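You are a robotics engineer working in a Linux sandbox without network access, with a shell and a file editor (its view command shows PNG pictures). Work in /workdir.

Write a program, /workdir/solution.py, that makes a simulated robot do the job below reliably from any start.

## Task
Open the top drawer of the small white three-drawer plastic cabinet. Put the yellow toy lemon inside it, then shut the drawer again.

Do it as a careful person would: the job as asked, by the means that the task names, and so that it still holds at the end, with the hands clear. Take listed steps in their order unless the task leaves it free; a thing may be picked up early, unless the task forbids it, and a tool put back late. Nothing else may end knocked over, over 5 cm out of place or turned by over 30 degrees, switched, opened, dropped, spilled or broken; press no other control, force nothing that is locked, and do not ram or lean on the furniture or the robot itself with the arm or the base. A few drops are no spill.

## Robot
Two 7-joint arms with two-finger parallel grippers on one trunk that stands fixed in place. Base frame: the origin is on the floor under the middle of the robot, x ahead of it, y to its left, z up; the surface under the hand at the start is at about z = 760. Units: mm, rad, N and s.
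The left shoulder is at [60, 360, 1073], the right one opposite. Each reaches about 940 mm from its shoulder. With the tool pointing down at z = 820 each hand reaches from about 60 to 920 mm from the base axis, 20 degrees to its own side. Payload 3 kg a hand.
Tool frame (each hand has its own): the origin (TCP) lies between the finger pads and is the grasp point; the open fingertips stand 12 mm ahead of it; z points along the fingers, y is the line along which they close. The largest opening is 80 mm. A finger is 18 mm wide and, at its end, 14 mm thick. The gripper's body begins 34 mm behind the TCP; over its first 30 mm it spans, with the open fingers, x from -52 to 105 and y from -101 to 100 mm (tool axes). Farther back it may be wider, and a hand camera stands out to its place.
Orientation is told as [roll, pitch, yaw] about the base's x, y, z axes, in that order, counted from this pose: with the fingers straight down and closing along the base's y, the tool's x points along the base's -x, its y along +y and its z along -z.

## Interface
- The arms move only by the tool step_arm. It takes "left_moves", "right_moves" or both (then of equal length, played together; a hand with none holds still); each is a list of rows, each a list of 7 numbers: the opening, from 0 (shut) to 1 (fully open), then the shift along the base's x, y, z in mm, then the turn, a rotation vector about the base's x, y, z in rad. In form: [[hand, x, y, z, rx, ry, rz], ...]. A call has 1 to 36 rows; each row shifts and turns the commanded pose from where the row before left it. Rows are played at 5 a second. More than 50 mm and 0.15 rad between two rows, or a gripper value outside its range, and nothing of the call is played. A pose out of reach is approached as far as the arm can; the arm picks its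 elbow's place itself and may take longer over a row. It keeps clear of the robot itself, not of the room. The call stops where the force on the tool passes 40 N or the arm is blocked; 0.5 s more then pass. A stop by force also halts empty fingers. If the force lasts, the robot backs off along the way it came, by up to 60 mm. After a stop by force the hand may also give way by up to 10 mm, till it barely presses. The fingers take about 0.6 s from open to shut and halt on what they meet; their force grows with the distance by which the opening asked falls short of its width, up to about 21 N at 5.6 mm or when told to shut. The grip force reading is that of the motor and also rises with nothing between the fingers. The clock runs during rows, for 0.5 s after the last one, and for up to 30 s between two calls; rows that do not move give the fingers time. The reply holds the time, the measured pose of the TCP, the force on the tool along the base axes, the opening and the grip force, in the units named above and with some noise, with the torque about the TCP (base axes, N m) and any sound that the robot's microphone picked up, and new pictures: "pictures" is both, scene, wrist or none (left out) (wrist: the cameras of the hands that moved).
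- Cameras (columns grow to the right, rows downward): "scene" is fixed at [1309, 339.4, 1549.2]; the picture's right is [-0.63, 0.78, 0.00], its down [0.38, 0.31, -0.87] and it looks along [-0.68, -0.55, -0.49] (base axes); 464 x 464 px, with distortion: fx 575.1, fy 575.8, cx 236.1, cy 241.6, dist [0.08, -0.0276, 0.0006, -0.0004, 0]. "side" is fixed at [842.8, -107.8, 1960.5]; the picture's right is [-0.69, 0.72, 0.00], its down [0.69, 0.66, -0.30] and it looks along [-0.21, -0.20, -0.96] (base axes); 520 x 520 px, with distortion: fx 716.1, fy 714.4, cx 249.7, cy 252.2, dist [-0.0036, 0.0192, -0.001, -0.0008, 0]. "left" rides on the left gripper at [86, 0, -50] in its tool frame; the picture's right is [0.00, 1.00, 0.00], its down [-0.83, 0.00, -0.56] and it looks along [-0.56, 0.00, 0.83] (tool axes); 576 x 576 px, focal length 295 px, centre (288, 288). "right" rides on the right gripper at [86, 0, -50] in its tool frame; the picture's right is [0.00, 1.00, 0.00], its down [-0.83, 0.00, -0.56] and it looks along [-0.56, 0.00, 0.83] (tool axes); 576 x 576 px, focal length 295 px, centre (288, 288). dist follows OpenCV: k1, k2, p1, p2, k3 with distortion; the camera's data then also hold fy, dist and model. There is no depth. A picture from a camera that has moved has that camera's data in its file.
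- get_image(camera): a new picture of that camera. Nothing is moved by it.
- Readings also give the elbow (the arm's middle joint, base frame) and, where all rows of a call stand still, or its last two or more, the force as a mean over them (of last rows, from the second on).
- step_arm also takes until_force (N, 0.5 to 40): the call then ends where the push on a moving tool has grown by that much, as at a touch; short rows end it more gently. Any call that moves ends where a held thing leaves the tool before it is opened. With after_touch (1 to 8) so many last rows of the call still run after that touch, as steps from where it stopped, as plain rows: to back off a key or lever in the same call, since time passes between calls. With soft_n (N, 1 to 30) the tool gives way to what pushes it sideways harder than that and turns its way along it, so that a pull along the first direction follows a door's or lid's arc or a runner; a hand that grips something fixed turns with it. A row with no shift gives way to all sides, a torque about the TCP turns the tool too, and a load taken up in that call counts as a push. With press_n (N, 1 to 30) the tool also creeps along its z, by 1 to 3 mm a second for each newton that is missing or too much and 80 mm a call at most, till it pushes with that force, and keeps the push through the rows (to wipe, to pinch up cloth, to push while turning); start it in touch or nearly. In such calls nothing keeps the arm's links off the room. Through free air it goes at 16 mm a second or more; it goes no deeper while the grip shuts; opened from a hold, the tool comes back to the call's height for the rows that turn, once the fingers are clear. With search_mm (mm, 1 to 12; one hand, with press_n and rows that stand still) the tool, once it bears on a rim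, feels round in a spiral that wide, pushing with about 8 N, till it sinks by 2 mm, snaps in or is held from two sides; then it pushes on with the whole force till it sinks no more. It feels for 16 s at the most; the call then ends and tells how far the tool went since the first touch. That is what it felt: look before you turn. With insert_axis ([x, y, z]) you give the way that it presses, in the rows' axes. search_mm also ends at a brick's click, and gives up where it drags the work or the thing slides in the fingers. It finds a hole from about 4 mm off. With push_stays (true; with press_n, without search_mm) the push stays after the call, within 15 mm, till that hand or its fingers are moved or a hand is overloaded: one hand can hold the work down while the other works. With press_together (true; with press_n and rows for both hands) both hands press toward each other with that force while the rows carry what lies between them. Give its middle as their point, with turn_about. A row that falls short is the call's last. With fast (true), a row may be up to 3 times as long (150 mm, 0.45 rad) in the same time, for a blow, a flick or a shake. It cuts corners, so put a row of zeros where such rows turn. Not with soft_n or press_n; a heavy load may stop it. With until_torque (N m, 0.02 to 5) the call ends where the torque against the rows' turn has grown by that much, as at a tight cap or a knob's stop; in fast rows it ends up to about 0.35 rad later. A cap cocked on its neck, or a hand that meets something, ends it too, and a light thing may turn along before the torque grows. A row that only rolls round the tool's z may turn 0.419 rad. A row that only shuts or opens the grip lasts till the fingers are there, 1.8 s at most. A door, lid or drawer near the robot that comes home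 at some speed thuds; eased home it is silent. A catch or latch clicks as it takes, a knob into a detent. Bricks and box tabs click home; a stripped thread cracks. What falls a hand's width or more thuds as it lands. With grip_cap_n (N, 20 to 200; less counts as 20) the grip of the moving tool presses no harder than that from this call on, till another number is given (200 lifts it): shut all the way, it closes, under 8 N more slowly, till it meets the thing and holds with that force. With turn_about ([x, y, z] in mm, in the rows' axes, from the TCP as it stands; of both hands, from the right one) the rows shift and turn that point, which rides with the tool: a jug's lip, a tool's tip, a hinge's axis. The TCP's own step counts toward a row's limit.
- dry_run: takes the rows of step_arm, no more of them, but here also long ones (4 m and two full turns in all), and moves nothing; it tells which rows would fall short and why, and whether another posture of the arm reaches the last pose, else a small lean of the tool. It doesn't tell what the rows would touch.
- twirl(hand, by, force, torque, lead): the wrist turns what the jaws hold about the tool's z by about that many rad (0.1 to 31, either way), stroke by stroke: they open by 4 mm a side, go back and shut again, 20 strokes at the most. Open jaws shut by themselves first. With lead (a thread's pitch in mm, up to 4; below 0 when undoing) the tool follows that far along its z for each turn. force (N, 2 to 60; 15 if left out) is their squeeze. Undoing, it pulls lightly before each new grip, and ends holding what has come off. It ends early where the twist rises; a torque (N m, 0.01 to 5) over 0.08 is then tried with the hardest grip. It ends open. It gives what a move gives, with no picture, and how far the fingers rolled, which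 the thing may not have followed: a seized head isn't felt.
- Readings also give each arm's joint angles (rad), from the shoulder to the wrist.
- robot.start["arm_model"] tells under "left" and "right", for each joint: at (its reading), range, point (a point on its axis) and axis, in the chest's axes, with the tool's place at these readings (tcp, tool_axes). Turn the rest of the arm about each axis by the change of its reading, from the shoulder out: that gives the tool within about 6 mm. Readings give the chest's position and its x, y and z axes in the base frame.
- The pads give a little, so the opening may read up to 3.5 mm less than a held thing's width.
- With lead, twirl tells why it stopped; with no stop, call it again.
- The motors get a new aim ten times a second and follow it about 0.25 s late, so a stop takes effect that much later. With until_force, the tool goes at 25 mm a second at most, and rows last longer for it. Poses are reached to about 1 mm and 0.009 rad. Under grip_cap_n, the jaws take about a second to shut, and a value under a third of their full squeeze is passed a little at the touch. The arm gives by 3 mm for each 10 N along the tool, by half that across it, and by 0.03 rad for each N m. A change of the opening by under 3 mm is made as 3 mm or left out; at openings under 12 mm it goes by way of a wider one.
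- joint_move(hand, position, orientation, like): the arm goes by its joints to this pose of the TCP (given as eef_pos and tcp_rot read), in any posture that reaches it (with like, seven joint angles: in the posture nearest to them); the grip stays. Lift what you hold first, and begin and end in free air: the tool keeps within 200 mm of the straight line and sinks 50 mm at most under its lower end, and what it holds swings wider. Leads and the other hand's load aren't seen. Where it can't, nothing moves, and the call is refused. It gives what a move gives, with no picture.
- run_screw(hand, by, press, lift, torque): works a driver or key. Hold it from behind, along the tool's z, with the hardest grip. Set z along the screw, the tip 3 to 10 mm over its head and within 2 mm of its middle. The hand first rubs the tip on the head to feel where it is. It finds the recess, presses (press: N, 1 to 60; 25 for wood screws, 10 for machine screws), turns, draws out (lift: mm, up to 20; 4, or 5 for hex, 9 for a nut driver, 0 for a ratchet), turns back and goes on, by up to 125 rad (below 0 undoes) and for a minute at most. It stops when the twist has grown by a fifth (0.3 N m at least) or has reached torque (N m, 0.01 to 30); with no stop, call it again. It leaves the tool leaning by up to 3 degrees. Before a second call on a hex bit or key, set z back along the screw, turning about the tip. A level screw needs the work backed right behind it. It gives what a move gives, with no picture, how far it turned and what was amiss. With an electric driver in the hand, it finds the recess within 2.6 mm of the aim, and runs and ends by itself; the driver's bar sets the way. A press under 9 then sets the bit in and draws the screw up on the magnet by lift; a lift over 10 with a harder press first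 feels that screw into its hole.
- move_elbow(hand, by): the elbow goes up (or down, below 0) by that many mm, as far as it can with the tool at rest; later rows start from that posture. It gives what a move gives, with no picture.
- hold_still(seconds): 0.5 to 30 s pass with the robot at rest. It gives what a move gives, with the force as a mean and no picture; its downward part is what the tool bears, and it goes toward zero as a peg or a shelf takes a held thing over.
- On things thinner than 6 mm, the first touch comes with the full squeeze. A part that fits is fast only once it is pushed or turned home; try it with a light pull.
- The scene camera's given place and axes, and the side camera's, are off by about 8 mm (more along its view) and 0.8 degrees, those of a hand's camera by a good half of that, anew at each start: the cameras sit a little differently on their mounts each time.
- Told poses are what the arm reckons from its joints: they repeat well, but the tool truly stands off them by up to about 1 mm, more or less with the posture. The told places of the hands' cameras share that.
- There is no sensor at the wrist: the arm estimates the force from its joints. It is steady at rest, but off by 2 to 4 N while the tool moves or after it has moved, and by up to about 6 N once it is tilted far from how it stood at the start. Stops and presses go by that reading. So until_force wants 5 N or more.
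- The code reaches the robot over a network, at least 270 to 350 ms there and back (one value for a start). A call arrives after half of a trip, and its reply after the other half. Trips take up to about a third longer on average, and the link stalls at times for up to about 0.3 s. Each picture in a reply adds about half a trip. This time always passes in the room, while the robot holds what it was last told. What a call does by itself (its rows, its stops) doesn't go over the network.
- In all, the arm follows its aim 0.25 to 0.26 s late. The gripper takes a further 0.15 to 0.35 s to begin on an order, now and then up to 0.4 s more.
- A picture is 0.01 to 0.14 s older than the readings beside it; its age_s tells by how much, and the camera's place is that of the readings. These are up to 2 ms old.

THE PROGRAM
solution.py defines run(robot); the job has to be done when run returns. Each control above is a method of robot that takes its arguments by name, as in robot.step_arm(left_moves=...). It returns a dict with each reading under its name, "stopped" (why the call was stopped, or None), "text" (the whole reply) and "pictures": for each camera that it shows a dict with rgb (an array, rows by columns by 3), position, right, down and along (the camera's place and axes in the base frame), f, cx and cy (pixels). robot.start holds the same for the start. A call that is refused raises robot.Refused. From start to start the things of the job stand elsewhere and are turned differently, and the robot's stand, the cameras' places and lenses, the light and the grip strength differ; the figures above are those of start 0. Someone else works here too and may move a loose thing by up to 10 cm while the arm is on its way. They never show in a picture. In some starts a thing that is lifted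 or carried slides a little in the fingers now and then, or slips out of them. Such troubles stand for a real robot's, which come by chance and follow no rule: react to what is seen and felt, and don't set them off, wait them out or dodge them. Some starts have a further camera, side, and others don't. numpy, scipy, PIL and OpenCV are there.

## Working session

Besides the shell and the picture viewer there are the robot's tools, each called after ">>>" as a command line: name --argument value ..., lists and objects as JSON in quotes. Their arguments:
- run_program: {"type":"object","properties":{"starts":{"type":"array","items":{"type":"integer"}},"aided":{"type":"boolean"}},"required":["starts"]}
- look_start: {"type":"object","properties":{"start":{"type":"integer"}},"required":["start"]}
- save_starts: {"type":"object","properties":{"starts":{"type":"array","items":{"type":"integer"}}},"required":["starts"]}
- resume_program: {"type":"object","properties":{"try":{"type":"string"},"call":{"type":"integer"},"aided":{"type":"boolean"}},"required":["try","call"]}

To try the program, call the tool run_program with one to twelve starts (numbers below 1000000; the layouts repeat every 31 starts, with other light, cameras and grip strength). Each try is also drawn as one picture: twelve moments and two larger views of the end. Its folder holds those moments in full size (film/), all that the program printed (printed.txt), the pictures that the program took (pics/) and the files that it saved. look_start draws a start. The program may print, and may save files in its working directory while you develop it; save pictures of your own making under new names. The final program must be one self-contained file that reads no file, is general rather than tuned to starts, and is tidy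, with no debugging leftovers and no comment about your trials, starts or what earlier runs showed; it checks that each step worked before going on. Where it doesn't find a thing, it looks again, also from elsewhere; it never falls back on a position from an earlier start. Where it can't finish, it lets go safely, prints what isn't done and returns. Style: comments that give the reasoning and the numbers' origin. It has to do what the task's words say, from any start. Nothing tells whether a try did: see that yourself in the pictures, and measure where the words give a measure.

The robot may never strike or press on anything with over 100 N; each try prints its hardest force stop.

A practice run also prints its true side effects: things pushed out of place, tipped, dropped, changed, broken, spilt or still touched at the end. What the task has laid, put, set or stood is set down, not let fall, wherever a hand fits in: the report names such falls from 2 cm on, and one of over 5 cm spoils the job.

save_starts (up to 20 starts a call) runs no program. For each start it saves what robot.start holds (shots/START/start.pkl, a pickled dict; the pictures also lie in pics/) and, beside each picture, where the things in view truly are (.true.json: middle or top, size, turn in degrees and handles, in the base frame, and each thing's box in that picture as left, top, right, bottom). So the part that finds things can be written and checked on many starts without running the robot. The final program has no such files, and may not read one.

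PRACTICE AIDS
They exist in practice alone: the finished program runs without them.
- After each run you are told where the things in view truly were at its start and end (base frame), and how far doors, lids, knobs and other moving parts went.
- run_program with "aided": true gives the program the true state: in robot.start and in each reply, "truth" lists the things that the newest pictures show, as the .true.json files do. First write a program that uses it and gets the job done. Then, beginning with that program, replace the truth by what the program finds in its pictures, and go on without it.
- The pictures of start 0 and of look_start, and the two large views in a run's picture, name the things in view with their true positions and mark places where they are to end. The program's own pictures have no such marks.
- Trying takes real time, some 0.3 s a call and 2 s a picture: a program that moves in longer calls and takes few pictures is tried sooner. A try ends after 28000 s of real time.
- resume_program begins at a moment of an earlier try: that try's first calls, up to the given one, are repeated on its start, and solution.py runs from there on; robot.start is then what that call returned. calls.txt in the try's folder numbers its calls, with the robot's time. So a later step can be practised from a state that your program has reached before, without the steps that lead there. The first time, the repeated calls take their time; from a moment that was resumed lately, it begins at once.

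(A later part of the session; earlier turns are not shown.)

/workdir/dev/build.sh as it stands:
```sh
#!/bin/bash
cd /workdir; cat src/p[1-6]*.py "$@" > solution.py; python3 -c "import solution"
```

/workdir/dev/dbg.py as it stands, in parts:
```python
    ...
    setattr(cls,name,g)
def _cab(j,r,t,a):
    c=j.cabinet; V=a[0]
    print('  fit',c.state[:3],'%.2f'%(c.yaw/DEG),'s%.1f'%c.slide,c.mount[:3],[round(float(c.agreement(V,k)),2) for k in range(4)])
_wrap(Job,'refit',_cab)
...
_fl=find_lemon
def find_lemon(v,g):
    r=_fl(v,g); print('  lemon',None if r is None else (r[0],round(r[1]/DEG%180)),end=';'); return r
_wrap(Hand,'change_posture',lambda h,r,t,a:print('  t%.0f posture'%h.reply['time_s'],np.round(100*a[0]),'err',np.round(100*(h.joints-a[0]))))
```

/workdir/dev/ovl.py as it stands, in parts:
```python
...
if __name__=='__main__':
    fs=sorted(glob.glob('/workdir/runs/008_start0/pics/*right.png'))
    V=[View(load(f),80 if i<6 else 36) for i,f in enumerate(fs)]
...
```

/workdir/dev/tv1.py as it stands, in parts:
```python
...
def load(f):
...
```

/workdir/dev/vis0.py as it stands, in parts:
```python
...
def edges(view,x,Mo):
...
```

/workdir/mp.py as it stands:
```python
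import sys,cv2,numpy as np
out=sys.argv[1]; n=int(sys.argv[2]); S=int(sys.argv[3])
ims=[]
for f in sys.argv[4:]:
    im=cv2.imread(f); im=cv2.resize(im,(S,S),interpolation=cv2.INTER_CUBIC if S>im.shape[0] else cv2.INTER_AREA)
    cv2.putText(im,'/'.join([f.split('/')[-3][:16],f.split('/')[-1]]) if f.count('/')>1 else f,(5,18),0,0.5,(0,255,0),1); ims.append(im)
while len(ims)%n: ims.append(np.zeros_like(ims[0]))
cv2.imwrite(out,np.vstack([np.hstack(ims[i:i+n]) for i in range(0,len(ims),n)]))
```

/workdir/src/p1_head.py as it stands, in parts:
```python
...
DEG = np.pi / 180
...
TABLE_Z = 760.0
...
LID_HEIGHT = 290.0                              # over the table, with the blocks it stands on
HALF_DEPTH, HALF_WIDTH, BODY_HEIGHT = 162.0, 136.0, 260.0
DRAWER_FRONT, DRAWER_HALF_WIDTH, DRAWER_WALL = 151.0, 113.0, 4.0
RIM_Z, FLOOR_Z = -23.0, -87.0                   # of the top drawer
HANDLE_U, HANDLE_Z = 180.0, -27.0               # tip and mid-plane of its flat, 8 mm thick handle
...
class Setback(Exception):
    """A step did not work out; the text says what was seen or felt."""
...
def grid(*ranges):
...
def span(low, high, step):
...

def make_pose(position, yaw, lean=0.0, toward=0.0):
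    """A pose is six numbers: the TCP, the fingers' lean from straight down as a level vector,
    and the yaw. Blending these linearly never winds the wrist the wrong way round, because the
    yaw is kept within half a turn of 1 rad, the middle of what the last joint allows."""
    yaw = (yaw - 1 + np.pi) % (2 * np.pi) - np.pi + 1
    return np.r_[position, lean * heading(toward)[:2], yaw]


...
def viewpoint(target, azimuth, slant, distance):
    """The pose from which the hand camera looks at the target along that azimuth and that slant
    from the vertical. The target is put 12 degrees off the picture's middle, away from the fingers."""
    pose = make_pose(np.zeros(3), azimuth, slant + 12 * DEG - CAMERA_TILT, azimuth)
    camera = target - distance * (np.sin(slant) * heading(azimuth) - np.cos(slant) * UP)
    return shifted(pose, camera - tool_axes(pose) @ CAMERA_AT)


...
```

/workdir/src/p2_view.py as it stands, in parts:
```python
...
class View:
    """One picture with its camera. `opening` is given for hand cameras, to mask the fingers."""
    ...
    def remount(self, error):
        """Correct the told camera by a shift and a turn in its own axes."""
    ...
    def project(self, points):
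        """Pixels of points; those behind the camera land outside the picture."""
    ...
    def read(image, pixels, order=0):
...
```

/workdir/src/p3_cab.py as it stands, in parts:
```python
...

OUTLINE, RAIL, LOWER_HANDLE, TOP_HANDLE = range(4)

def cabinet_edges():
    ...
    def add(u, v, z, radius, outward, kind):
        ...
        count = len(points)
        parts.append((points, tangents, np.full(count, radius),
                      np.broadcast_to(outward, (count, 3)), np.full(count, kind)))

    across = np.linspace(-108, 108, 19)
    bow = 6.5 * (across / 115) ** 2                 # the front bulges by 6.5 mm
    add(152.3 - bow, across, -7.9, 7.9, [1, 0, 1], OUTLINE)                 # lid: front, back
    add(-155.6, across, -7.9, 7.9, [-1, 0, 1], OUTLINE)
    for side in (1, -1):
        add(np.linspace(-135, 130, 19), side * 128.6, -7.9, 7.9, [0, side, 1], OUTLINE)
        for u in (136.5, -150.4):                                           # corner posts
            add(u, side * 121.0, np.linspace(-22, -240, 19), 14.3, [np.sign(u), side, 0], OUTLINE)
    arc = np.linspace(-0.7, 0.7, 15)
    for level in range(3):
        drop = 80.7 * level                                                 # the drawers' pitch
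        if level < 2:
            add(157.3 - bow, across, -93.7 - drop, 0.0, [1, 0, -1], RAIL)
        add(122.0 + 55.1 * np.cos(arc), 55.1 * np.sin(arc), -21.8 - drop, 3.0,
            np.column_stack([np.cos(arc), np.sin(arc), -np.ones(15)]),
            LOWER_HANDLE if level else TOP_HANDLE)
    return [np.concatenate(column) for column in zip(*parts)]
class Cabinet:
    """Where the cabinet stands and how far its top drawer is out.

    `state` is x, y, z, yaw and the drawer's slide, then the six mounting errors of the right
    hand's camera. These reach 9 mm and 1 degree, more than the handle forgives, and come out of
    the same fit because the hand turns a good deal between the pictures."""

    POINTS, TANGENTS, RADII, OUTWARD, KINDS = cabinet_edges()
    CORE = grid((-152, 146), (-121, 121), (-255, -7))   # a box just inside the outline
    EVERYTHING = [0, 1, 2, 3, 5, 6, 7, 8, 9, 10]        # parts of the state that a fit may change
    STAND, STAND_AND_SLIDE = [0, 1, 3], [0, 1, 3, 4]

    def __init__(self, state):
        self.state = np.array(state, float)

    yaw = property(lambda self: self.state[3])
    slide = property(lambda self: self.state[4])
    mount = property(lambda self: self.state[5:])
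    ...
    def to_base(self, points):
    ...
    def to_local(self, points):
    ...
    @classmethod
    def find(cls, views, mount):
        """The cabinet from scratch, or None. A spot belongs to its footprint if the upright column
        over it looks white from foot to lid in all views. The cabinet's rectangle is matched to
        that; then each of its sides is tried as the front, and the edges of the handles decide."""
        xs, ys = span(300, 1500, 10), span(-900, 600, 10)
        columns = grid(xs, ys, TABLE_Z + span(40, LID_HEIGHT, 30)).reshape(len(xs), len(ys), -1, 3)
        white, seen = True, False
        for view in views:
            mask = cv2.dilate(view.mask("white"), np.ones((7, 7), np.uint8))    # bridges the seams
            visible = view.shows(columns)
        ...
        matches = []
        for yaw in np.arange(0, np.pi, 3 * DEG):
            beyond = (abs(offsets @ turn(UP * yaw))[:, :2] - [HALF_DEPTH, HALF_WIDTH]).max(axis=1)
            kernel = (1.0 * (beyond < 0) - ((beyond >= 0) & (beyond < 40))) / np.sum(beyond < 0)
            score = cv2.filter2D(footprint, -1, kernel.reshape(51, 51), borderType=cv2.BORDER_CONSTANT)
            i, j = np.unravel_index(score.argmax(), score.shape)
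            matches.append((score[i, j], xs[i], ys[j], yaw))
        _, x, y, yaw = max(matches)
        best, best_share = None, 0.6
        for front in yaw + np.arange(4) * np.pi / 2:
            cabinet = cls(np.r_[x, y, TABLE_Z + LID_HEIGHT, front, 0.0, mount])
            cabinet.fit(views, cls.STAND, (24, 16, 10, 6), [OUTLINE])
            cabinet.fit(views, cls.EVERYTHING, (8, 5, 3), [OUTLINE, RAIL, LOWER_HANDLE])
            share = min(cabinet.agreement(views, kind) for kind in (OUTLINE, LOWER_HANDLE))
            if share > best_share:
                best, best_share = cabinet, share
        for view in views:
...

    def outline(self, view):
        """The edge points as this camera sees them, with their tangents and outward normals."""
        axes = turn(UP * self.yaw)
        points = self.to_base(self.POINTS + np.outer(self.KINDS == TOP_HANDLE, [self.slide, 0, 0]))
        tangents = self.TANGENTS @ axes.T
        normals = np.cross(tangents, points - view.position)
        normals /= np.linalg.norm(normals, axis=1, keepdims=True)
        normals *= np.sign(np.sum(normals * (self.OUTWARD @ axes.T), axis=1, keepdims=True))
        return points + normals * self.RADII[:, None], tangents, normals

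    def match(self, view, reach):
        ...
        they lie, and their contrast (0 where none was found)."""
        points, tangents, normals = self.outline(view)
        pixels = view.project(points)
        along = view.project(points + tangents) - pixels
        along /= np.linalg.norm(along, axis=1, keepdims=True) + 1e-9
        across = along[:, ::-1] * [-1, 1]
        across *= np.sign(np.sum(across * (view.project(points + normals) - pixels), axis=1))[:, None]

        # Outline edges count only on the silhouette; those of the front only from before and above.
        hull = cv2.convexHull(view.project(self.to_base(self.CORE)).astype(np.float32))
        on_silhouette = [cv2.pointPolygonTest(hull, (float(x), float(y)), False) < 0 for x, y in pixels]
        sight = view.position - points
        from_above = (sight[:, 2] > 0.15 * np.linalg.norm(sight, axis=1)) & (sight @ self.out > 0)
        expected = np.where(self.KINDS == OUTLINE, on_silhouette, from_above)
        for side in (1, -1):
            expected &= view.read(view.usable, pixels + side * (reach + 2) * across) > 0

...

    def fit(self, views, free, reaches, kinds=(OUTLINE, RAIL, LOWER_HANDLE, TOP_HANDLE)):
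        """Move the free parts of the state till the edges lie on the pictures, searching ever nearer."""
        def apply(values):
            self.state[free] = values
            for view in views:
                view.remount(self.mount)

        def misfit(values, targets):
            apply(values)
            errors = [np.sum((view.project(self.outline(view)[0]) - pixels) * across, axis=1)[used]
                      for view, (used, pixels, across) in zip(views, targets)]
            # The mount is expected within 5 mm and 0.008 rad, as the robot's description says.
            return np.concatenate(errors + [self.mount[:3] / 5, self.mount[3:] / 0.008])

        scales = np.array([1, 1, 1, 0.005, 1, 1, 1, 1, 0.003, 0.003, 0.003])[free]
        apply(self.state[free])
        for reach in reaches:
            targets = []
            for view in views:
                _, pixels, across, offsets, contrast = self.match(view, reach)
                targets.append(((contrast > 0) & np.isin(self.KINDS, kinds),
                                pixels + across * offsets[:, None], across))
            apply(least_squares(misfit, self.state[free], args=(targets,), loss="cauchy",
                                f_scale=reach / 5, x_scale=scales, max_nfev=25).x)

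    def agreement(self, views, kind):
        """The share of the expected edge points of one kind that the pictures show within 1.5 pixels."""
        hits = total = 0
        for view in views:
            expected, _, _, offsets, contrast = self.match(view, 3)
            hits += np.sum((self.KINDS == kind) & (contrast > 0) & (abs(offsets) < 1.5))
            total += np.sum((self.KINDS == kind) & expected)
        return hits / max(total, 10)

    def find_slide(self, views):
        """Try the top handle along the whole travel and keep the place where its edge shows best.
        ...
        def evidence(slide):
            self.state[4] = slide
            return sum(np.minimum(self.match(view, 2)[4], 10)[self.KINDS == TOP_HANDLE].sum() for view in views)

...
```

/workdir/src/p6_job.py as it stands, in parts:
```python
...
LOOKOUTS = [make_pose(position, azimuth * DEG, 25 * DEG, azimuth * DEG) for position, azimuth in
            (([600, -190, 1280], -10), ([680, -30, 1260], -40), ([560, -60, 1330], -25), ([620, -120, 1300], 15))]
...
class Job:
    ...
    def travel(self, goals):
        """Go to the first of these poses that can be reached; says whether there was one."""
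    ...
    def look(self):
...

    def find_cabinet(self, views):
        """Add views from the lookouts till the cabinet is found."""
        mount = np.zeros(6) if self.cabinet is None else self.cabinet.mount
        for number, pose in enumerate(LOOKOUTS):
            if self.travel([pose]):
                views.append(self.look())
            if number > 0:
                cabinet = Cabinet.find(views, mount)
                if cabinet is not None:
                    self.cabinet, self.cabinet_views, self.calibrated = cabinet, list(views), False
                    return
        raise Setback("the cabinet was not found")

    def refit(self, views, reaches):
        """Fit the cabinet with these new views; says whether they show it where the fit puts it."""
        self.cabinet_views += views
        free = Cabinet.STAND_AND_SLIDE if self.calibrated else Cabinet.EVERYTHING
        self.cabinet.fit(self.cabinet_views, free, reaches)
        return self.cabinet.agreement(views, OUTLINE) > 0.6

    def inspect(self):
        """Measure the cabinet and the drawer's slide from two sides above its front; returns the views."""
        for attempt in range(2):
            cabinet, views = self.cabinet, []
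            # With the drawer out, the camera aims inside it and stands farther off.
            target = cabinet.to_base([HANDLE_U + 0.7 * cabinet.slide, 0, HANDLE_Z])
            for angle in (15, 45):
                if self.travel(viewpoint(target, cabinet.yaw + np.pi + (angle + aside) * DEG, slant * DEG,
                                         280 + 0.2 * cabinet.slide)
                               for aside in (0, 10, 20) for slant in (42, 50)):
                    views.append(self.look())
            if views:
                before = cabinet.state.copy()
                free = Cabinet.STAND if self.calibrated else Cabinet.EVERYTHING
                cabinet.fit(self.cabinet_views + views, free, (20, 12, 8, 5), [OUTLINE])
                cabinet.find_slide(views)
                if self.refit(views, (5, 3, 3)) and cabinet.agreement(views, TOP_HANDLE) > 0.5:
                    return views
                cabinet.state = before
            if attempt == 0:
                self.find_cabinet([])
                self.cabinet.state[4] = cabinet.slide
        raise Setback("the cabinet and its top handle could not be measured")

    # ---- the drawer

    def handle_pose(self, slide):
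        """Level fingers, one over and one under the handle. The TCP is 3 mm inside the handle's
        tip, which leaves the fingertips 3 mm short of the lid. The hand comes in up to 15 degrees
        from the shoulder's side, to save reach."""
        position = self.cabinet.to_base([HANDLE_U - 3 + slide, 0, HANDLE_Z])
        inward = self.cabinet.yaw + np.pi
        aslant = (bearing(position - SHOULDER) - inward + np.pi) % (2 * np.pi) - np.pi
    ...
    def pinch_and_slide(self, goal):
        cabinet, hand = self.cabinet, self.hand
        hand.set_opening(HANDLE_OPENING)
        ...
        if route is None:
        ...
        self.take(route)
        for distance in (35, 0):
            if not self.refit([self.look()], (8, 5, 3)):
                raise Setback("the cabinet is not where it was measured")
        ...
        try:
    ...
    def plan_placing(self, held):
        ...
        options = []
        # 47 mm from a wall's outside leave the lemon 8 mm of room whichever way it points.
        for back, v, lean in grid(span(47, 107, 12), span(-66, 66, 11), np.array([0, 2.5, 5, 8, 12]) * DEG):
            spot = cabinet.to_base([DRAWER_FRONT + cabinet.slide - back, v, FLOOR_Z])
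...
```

View /workdir/v/a.png

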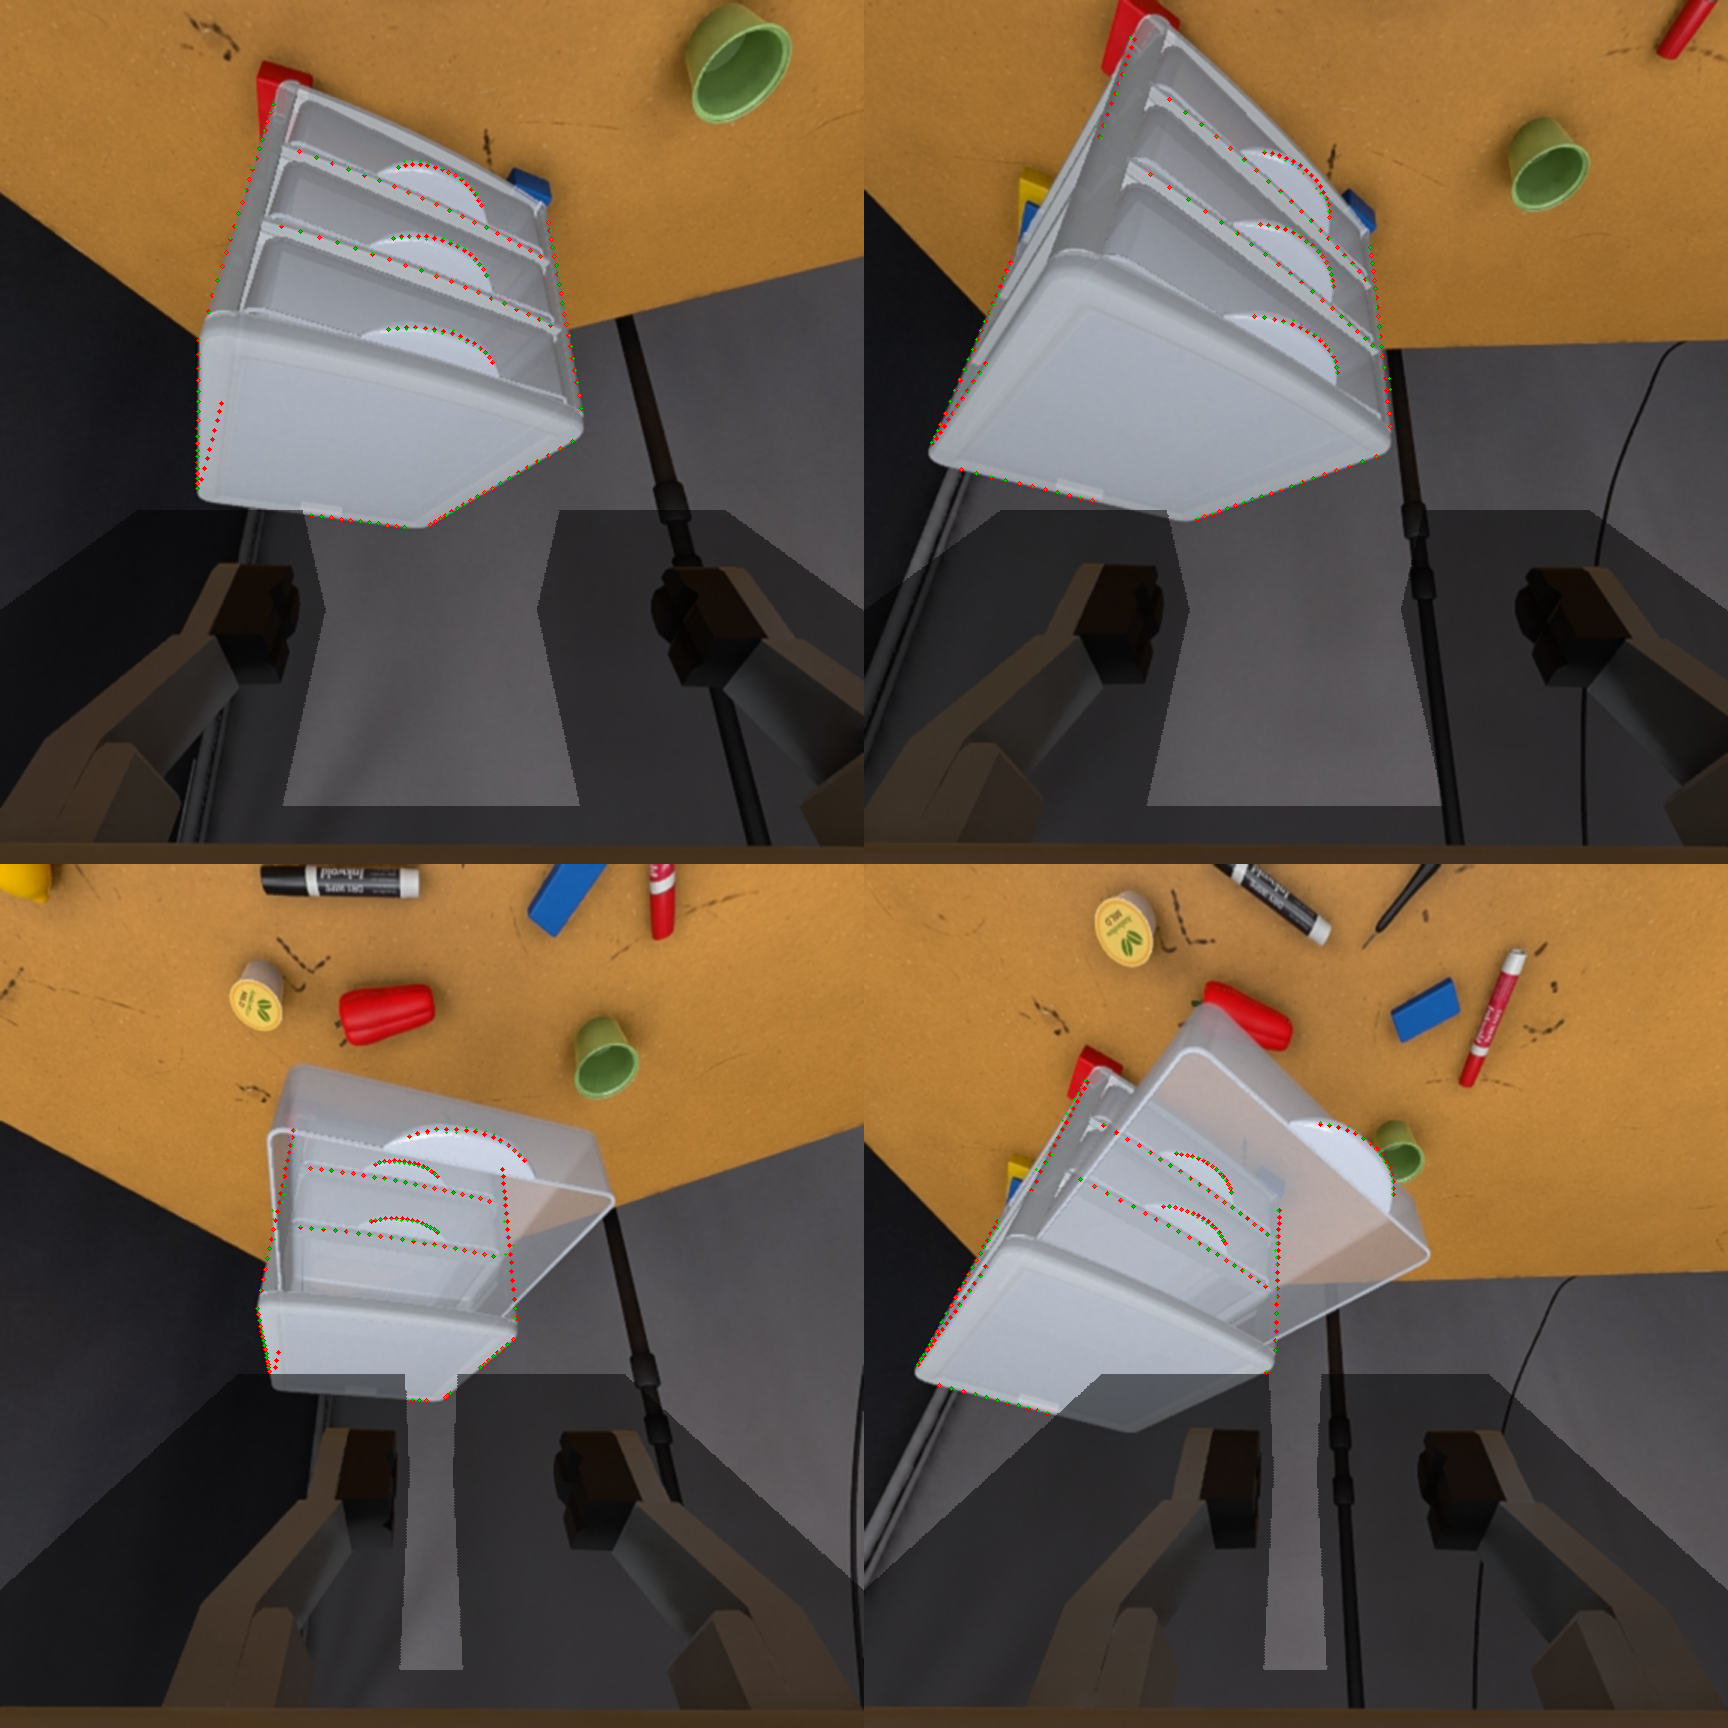

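```bash
cd /workdir/dev && cat > rim.py <<'E'
from tv1 import *
fs=sorted(glob.glob('/workdir/runs/008_start0/pics/*right.png'))
V=[View(load(f),80 if i<6 else 36) for i,f in enumerate(fs)]
c=Cabinet.find(V[:4],np.zeros(6)); c.fit(V[:6],c.EVERYTHING,(20,12,8,5),[OUTLINE]); c.fit(V[:8],c.EVERYTHING,(8,5,3)); c.state[4]=197.9
for v in V: v.remount(c.mount)
out=[]
for z in (-23,-20):
  row=[]
  for v in (V[8],V[9]):
    us=np.arange(140,400,.333); vs=np.arange(-140,140,.333)
    P=c.to_base(grid(us,vs,[z])); px=v.project(P).reshape(len(us),len(vs),2).astype(np.float32)
    im=cv2.remap(v.colour[...,::-1].astype(np.uint8),px[...,0],px[...,1],cv2.INTER_CUBIC).copy()
    for u in (151+197.9,147+197.9): 
        for k in range(0,840,20): im[int((u-140)*3),k:k+6]=(0,0,255)
    for w in (113,109,-109,-113): 
        for k in range(0,780,20): im[k:k+6,int((w+140)*3)]=(0,0,255)
    row.append(im)
  out.append(np.hstack(row))
cv2.imwrite('/workdir/v/a.png',np.vstack(out))
E
python3 rim.py
```

```text
(no output)
```

View /workdir/v/a.png

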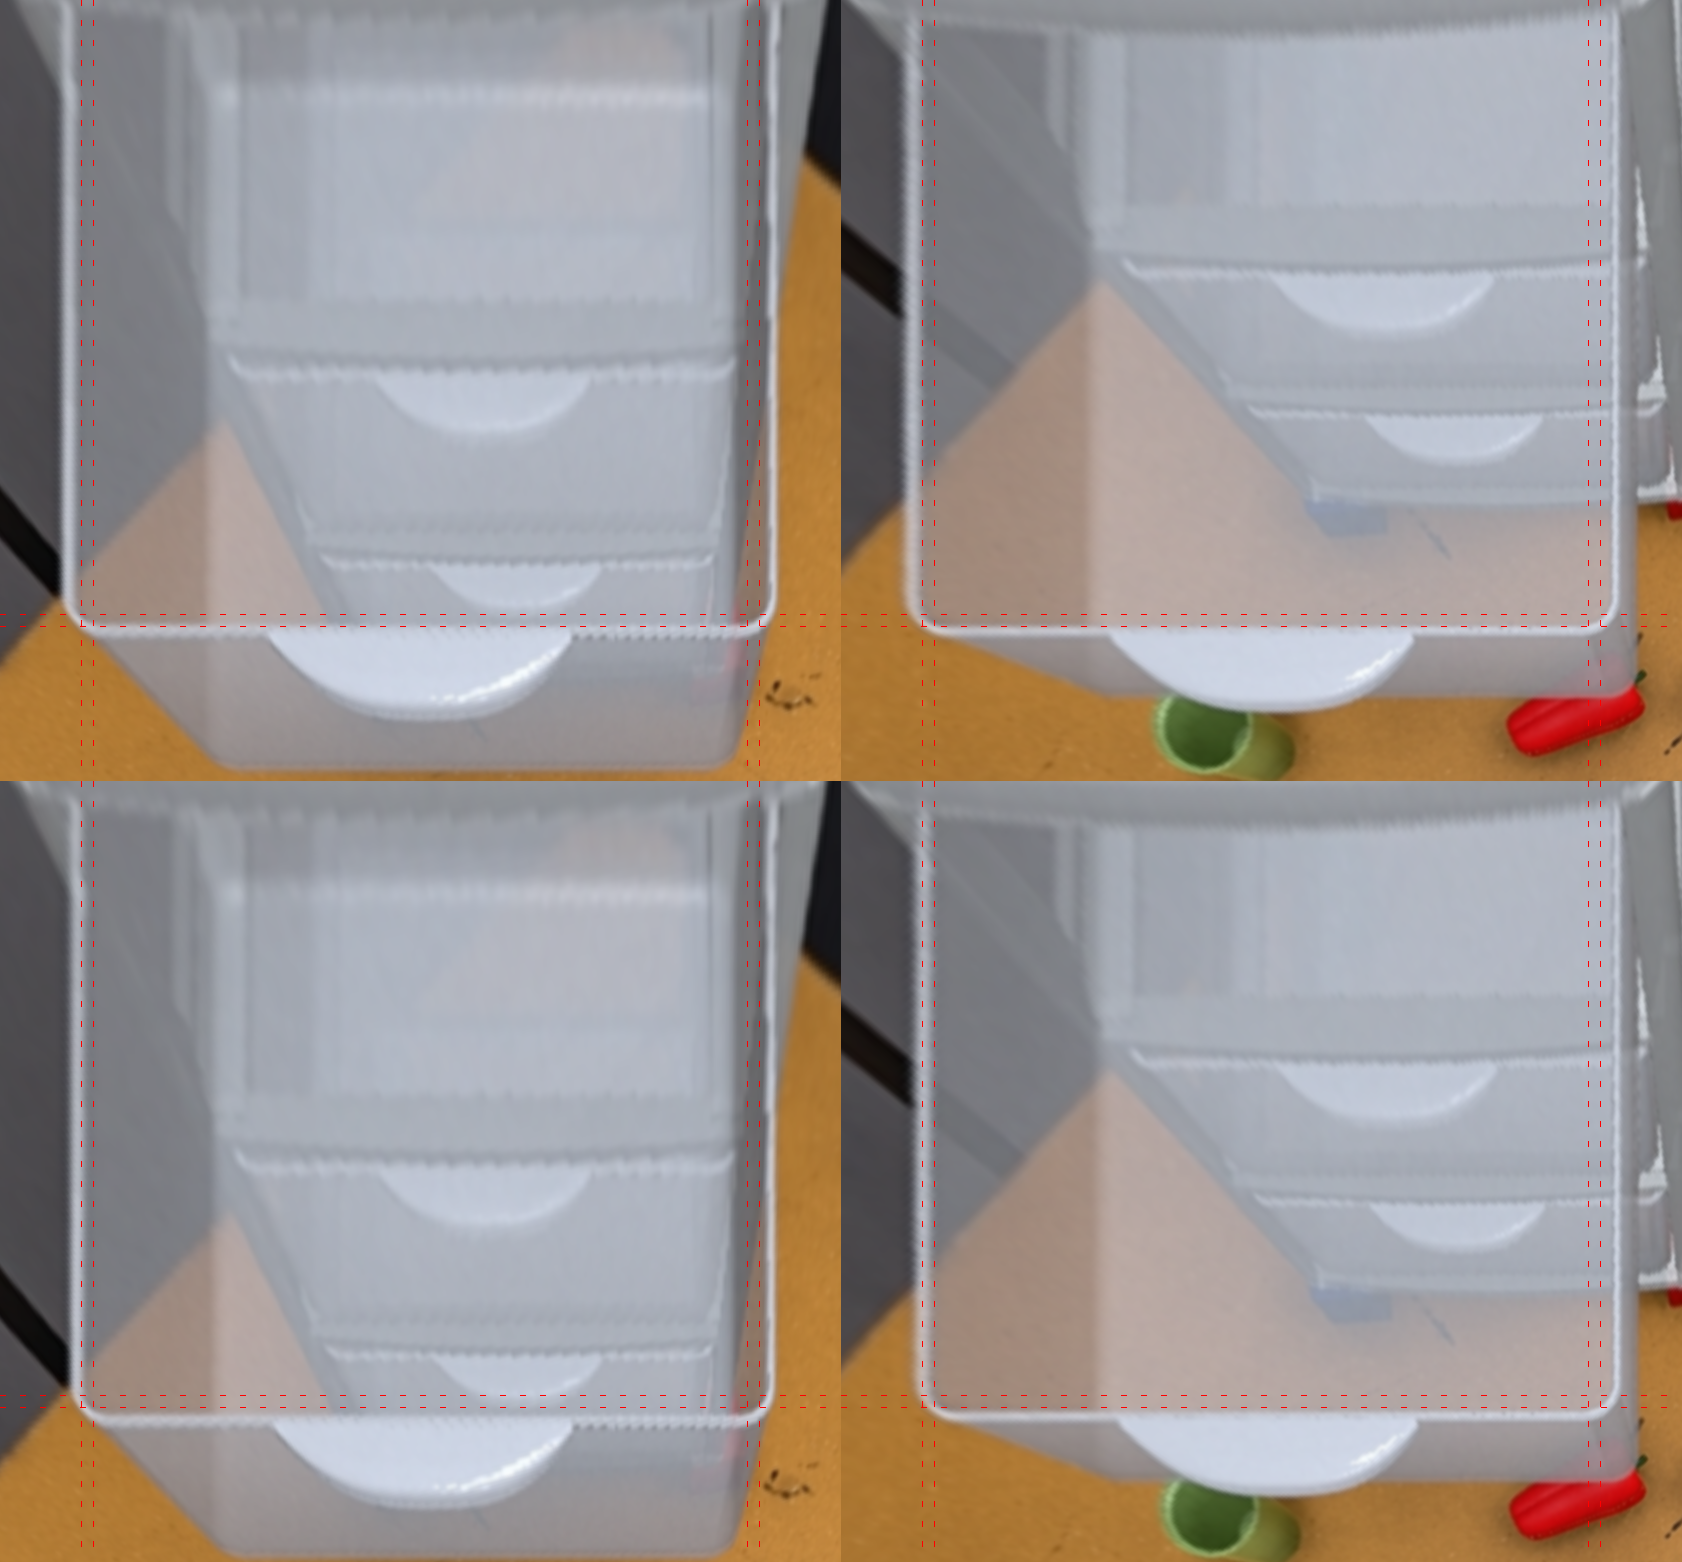

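```bash
cd /workdir/src && python3 - <<'E'
s=open('p1_head.py').read()
s=s.replace("DRAWER_FRONT, DRAWER_HALF_WIDTH, DRAWER_WALL = 151.0, 113.0, 4.0","DRAWER_FRONT, DRAWER_HALF_WIDTH = 154.0, 119.0  # at its rim\nDRAWER_WALL = 10.0                              # from there to the inside at its floor: it tapers")
s=s.replace("put 12 degrees","put 18 degrees").replace("slant + 12 * DEG","slant + 18 * DEG")
s=s.replace('''def make_pose(''','''def pierces(origin, points, low, high):
    """Whether the lines from the origin through the points pass through the box from low to high."""
    shares = (np.array([low, high], float)[:, None] - origin) / (points - origin + 1e-9)
    return shares.min(axis=0).max(axis=1) < shares.max(axis=0).min(axis=1)


def make_pose(''')
open('p1_head.py','w').write(s)
s=open('p3_cab.py').read()
s=s.replace("OUTLINE, RAIL, LOWER_HANDLE, TOP_HANDLE = range(4)","OUTLINE, RAIL, LOWER_HANDLE, TOP_HANDLE, RIM = range(5)     # the last two slide with the top drawer")
s=s.replace('''    arc = np.linspace''','''        add(np.linspace(-30, 135, 15), side * 117.3, -24.7, 1.7, [0, side, 0], RIM)
        add(152.3, side * np.linspace(60, 100, 5), -24.7, 1.7, [1, 0, 0], RIM)
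    arc = np.linspace''')
s=s.replace("    CORE = grid((-152, 146), (-121, 121), (-255, -7))   # a box just inside the outline\n","")
s=s.replace("np.outer(self.KINDS == TOP_HANDLE, [self.slide, 0, 0])","np.outer(self.KINDS >= TOP_HANDLE, [self.slide, 0, 0])")
a=s.index("        # Outline edges count only"); b=s.index("        for side in (1, -1):\n            expected &=")
s=s[:a]+'''        # Outline edges count only on the silhouette and not behind the milky drawer, those of the
        # front only from before and above, and the rim only where it stands out.
        camera, local = self.to_local(view.position), self.to_local(points)
        covered = (pierces(camera, local, (-159, -130, -255), (146, 130, -4))
                   | pierces(camera, local, (0, -DRAWER_HALF_WIDTH, FLOOR_Z), (146 + self.slide, DRAWER_HALF_WIDTH, RIM_Z)))
        sight = camera - local
        from_above = (sight[:, 2] > 0.15 * np.linalg.norm(sight, axis=1)) & (camera[0] > HANDLE_U)
        expected = np.where(self.KINDS == OUTLINE, ~covered, from_above) & ((self.KINDS != RIM) | (local[:, 0] > 175))
'''+s[b:]
s=s.replace("kinds=(OUTLINE, RAIL, LOWER_HANDLE, TOP_HANDLE)):","kinds=range(5)):")
s=s.replace('''    def agreement(self, views, kind):
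        """The share of the expected edge points of one kind that''','''    def agreement(self, views, *kinds):
        """The share of the expected edge points of these kinds that''')
s=s.replace('''            hits += np.sum((self.KINDS == kind) & (contrast > 0) & (abs(offsets) < 1.5))
            total += np.sum((self.KINDS == kind) & expected)''','''            expected &= np.isin(self.KINDS, kinds)
            hits += np.sum(expected & (contrast > 0) & (abs(offsets) < 1.5))
            total += np.sum(expected)''')
s=s.replace("[self.KINDS == TOP_HANDLE].sum()","[self.KINDS == TOP_HANDLE].sum()")
s=s.replace('''    def find(cls, views, mount):
        """The cabinet from scratch, or None.''','''    def find(cls, views, known=None):
        """The cabinet from scratch, or None; of a known one the height, the slide and the camera's
        mount are kept.''')
a=s.index("        best, best_share = None, 0.6"); b=s.index("    def outline(self")
s=s[:a]+'''        state = np.r_[0, 0, TABLE_Z + LID_HEIGHT, np.zeros(8)] if known is None else known.state
        best, best_share = None, 0.5
        for front in yaw + np.arange(4) * np.pi / 2:
            cabinet = cls(np.r_[x, y, state[2], front, state[4:]])
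            cabinet.fit(views, cls.STAND, (24, 16, 10, 6), [OUTLINE])
            cabinet.fit(views, cls.EVERYTHING if known is None else cls.STAND, (8, 5, 3), [OUTLINE, RAIL, LOWER_HANDLE])
            share = min(cabinet.agreement(views, kind) for kind in (OUTLINE, LOWER_HANDLE))
            if share > best_share and np.linalg.norm(cabinet.mount[:3]) < 25:   # five times the usual error
                best, best_share = cabinet, share
        for view in views:
            view.remount(state[5:] if best is None else best.mount)
        return best

'''+s[b:]
s=s.replace('''mount are kept. A spot belongs to its footprint if the upright column
        over it looks white from foot to lid in all views. The cabinet's rectangle is matched to
        that; then each of its sides is tried as the front, and the edges of the handles decide."""''','''mount are kept.

        A spot belongs to its footprint if the upright column over it looks white from foot to lid
        in all views. The cabinet's rectangle is matched to that; then each of its sides is tried
        as the front, and the edges of the handles decide."""''')
open('p3_cab.py','w').write(s)

s=open('p6_job.py').read()
a=s.index("    def find_cabinet(self"); b=s.index("    # ---- the drawer")
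s=s[:a]+'''    def find_cabinet(self, views):
        """Add views from the lookouts till the cabinet is found."""
        for number, pose in enumerate(LOOKOUTS):
            if self.travel([pose]):
                views.append(self.look())
            cabinet = Cabinet.find(views, self.cabinet) if number > 0 else None
            if cabinet is not None:
                self.cabinet, self.cabinet_views = cabinet, list(views)
                return
        raise Setback("the cabinet was not found")

    def refit(self, views, find_slide=False):
        """Fit the cabinet with these new views; says whether they show it where the fit puts it.

        A narrow search comes first, since a wide one can be drawn to the wrong edges."""
        cabinet, before, everything = self.cabinet, self.cabinet.state.copy(), self.cabinet_views + views
        for reaches in ((6, 4), (20, 12, 8, 5)):
            cabinet.fit(everything, Cabinet.STAND if self.calibrated else Cabinet.EVERYTHING, reaches, [OUTLINE])
            if find_slide:
                cabinet.find_slide(views)
            cabinet.fit(everything, Cabinet.STAND_AND_SLIDE if self.calibrated else Cabinet.EVERYTHING, (5, 3, 3))
            if (cabinet.agreement(views, OUTLINE, RAIL, RIM) > 0.6
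                    and (not find_slide or cabinet.agreement(views, TOP_HANDLE) > 0.5)):
                self.cabinet_views = everything
                return True
            cabinet.state = before.copy()
        return False

    def inspect(self):
        """Measure the cabinet and the drawer's slide from two sides above its front; returns the views."""
        for attempt in range(3):
            if attempt:
                self.find_cabinet([])
            cabinet, views = self.cabinet, []
            # With the drawer out, the camera aims inside it and stands farther off.
            target = cabinet.to_base([HANDLE_U + 0.65 * cabinet.slide, 0, HANDLE_Z])
            for angle in (15, 45):
                if self.travel(viewpoint(target, cabinet.yaw + np.pi + (angle + aside + 7 * attempt) * DEG,
                                         slant * DEG, 270 + 0.25 * cabinet.slide)
                               for aside in (0, 10, 20) for slant in (40, 48)):
                    views.append(self.look())
            if views and self.refit(views, find_slide=True):
                return views
        raise Setback("the cabinet and its top handle could not be measured")

'''+s[b:]
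s=s.replace("self.refit([self.look()], (8, 5, 3))","self.refit([self.look()])")
s=s.replace("# 47 mm from a wall's outside leave","# 53 mm from a wall's outside leave").replace("span(47, 107, 12)","span(53, 113, 12)")
open('p6_job.py','w').write(s)
s=open('../dev/dbg.py').read()
s=s.replace("for k in range(4)])","for k in range(5)],r)").replace("def _cab(j,r,t,a):","def _cab(j,r,t,a):")
s=s.replace("""    r=_fl(v,g); print('  lemon',None if r is None else (r[0],round(r[1]/DEG%180)),end=';'); return r""","""    r=_fl(v,g); print(' L','-' if r is None else '%.1f,%.1f,%.0f,%.0f'%(*r[0],r[1]/DEG%180),end=';'); return r""")
s=s.replace("c.mount[:3],[round(float(c.agreement(V,k)),2) for k in range(5)],r)","[round(100*c.agreement(V,k)) for k in range(5)],r)")
open('../dev/dbg.py','w').write(s)
E
cd /workdir; dev/build.sh dev/dbg.py
```

```text
(no output)
```

>>> run_program --starts '[0]'

```text
start 0: the program ran to its end; ended at 246 s after 86 calls; force stops 0; side effects: none; picture: runs/009_start0/film.png
truly, at the start (base frame, mm): top plastic drawer middle [1052.0, -384.0, 976.0], slid to 0.0 (shut 0.0, open 210.0); toy lemon middle [572.0, -366.0, 785.0], turned -22.0 degrees; tilt lock knob middle [413.0, -535.0, 1233.0], turned to 0.0 degrees (shut 0.0, open 90.0); camera pan head middle [423.0, -552.0, 1215.0], turned to -0.0 degrees (shut 0.0, open 35.0); side depth camera middle [441.0, -537.0, 1262.0], turned to 27.0 degrees (shut 0.0, open 55.0); pan lock knob middle [430.0, -573.0, 1212.0], turned to 0.0 degrees (shut 0.0, open 90.0); side camera plug middle [466.0, -562.0, 1231.0], turned -90.0 degrees; memory stick middle [339.0, -479.0, 839.0], turned -90.0 degrees; side camera cable middle [406.0, -628.0, 922.0]; recorder power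 switch middle [279.0, -479.0, 824.0], turned to -11.0 degrees (shut -11.0, open 11.0); recorder cable plug middle [334.0, -539.0, 839.0], turned -90.0 degrees; camera recorder middle [305.0, -545.0, 791.0], turned -90.0 degrees; record button middle [279.0, -605.0, 823.0], slid to -0.0 (shut 0.0, open 2.0)
truly, at the end (base frame, mm): top plastic drawer middle [920.0, -237.0, 976.0], slid to 197.0 (shut 0.0, open 210.0); toy lemon middle [821.0, -226.0, 988.0], turned 42.0 degrees; top plastic drawer inside top [888.0, -201.0, 963.0], turned -138.0 degrees; tilt lock knob middle [413.0, -535.0, 1233.0], turned to 0.0 degrees (shut 0.0, open 90.0); side depth camera middle [441.0, -537.0, 1262.0], turned to 27.0 degrees (shut 0.0, open 55.0); camera pan head middle [423.0, -552.0, 1215.0], turned to -0.0 degrees (shut 0.0, open 35.0); side camera plug middle [466.0, -562.0, 1231.0], turned -90.0 degrees
truly, parts that move: top plastic drawer slides from 0 (shut) to 210 (open) mm: 0 at the start, 0 to 197 on the way, 197 at the end; tilt lock knob turns from 0 (shut) to 90 (open) degrees: 0 at the start, 0 to 0 on the way, 0 at the end; camera pan head turns from 0 (shut) to 35 (open) degrees: -0 at the start, -0 to -0 on the way, -0 at the end; side depth camera turns from 0 (shut) to 55 (open) degrees: 27 at the start, 27 to 27 on the way, 27 at the end; pan lock knob turns from 0 (shut) to 90 (open) degrees: 0 at the start, 0 to 0 on the way, 0 at the end; recorder power switch turns from -11 (shut) to 11 (open) degrees: -11 at the start, -11 to -11 on the way, -11 at the end; record button slides from 0 (shut) to 2 (open) mm: -0 at the start, -0 to -0 on the way, -0 at the end; middle plastic drawer slides from 0 (shut) to 210 (open) mm: 0 at the start, 0 to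 0 on the way, 0 at the end
, 0] True
  t31 grip 36.0 35.8 [ 830.8 -247.7 1205.7] [ 0.9 -0.1  1.4]
  fit [1052.1 -385.3 1049.6] 131.87 s0.0 [95, 100, 89, 0, 0] True
  fit [1052.1 -385.4 1049.7] 131.86 s0.0 [100, 100, 77, 0, 0] True
  t50 grip 0 6.6 [ 933.4 -253.6 1023.3] [ 0.8 -0.2  2.9]
  t62 grip 36.0 35.6 [ 801.2 -105.9 1022.8] [ 1.5 -0.8  0.1]
  fit [1052.  -384.9 1049.7] 131.73 s195.7 [89, 100, 100, 70, 100] True
The top drawer is 195.7 mm out.
  t80 grip 72.0 71.6 [ 739.  -150.  1257.3] [-0.3  0.1  0.4]
 L 570.8,-365.7,786,158; L 570.4,-366.0,786,158;  grasp [ 570.4 -366.   788.5] [ -0.    0.  -21.7] 1 14 0.6s
 L 570.8,-366.0,786,159; L 571.2,-365.9,786,157;  t108 grip 0 49.9 [ 571.2 -365.9  788.7] [ 0.8 -1.1  1.5]
  held [-1.3  0.   6.2] -19
  place [272.7  66.  -87. ] [401.7   0.   10. ] gap 1.0 2 123 3.6s
  held [-0.6  0.   4.8] -23
  t131 grip 63.0 62.9 [ 820.5 -226.6  996.6] [ 0.8 -0.7  0.9]
  fit [1052.  -384.9 1049.7] 131.74 s195.6 [87, 83, 77, 70, 100] True
 L 821.2,-226.9,988,39;The lemon lies in the drawer.
  t147 grip 36.0 35.9 [ 742.1 -148.9 1256.6] [0.  0.3 1.1]
  fit [1052.  -384.9 1049.7] 131.74 s195.6 [82, 7, 40, 0, 0] False
Moving the drawer: the cabinet is not where it was measured.
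  t157 grip 36.0 35.9 [ 743.5  -40.4 1022.7] [-0.5  1.6 -0.6]
  fit [1052.1 -385.  1049.7] 131.74 s195.6 [87, 82, 78, 67, 100] True
The top drawer is 195.6 mm out.
  t171 grip 36.0 35.9 [ 741.4 -150.  1256.2] [ 1.  -0.6  0.2]
  fit [1052.1 -385.  1049.7] 131.74 s195.6 [79, 7, 50, 0, 0] False
Moving the drawer: the cabinet is not where it was measured.
  t181 grip 36.0 35.9 [ 743.7  -40.2 1022.9] [ 1.6 -0.6 -2.3]
  fit [1052.1 -385.  1049.7] 131.74 s195.6 [89, 80, 73, 73, 100] True
The top drawer is 195.6 mm out.
  t195 grip 36.0 35.9 [ 741.3 -149.5 1256. ] [ 0.9 -0.9 -0.7]
  fit [1052.1 -385.  1049.7] 131.74 s195.6 [79, 17, 50, 0, 0] False
Moving the drawer: the cabinet is not where it was measured.
  t205 grip 36.0 35.9 [ 743.2  -39.3 1022.6] [ 1.4  0.8 -1.6]
  fit [1052.1 -385.  1049.7] 131.74 s195.6 [87, 84, 75, 73, 100] True
The top drawer is 195.6 mm out.
  t220 grip 36.0 35.9 [ 741.8 -150.3 1256.1] [ 1.4 -0.5  0.2]
  fit [1052.1 -385.  1049.7] 131.74 s195.6 [79, 23, 43, 0, 0] False
Moving the drawer: the cabinet is not where it was measured.
  t230 grip 36.0 35.9 [ 744.   -39.2 1022.7] [1.1 0.8 0.8]
  fit [1052.2 -385.  1049.7] 131.73 s195.6 [87, 83, 75, 73, 100] True
The top drawer is 195.6 mm out.
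Giving up: the drawer did not go where it should. Not done: shut the drawer.
```

```bash
cd /workdir && grep -n "get_image" runs/009_start0/calls.txt | head -20 | cut -c1-60 | tr '\n' ';'; F=($(ls runs/009_start0/pics/*right.png)); python3 mp.py v/a.png 3 576 ${F[@]:10:9}
```

```text
2:2 4.4 s get_image;4:4 9.1 s get_image;6:6 12.7 s get_image;9:9 18.9 s get_image;11:11 24.8 s get_image;13:13 28.0 s get_image;17:17 41.0 s get_image;20:20 45.7 s get_image;28:28 73.3 s get_image;30:30 77.1 s get_image;33:33 84.2 s get_image;35:35 92.1 s get_image;37:37 97.0 s get_image;39:39 101.8 s get_image;43:43 111.9 s get_image;45:45 123.2 s get_image;51:51 140.6 s get_image;53:53 144.5 s get_image;56:56 154.8 s get_image;59:59 165.2 s get_image;
```

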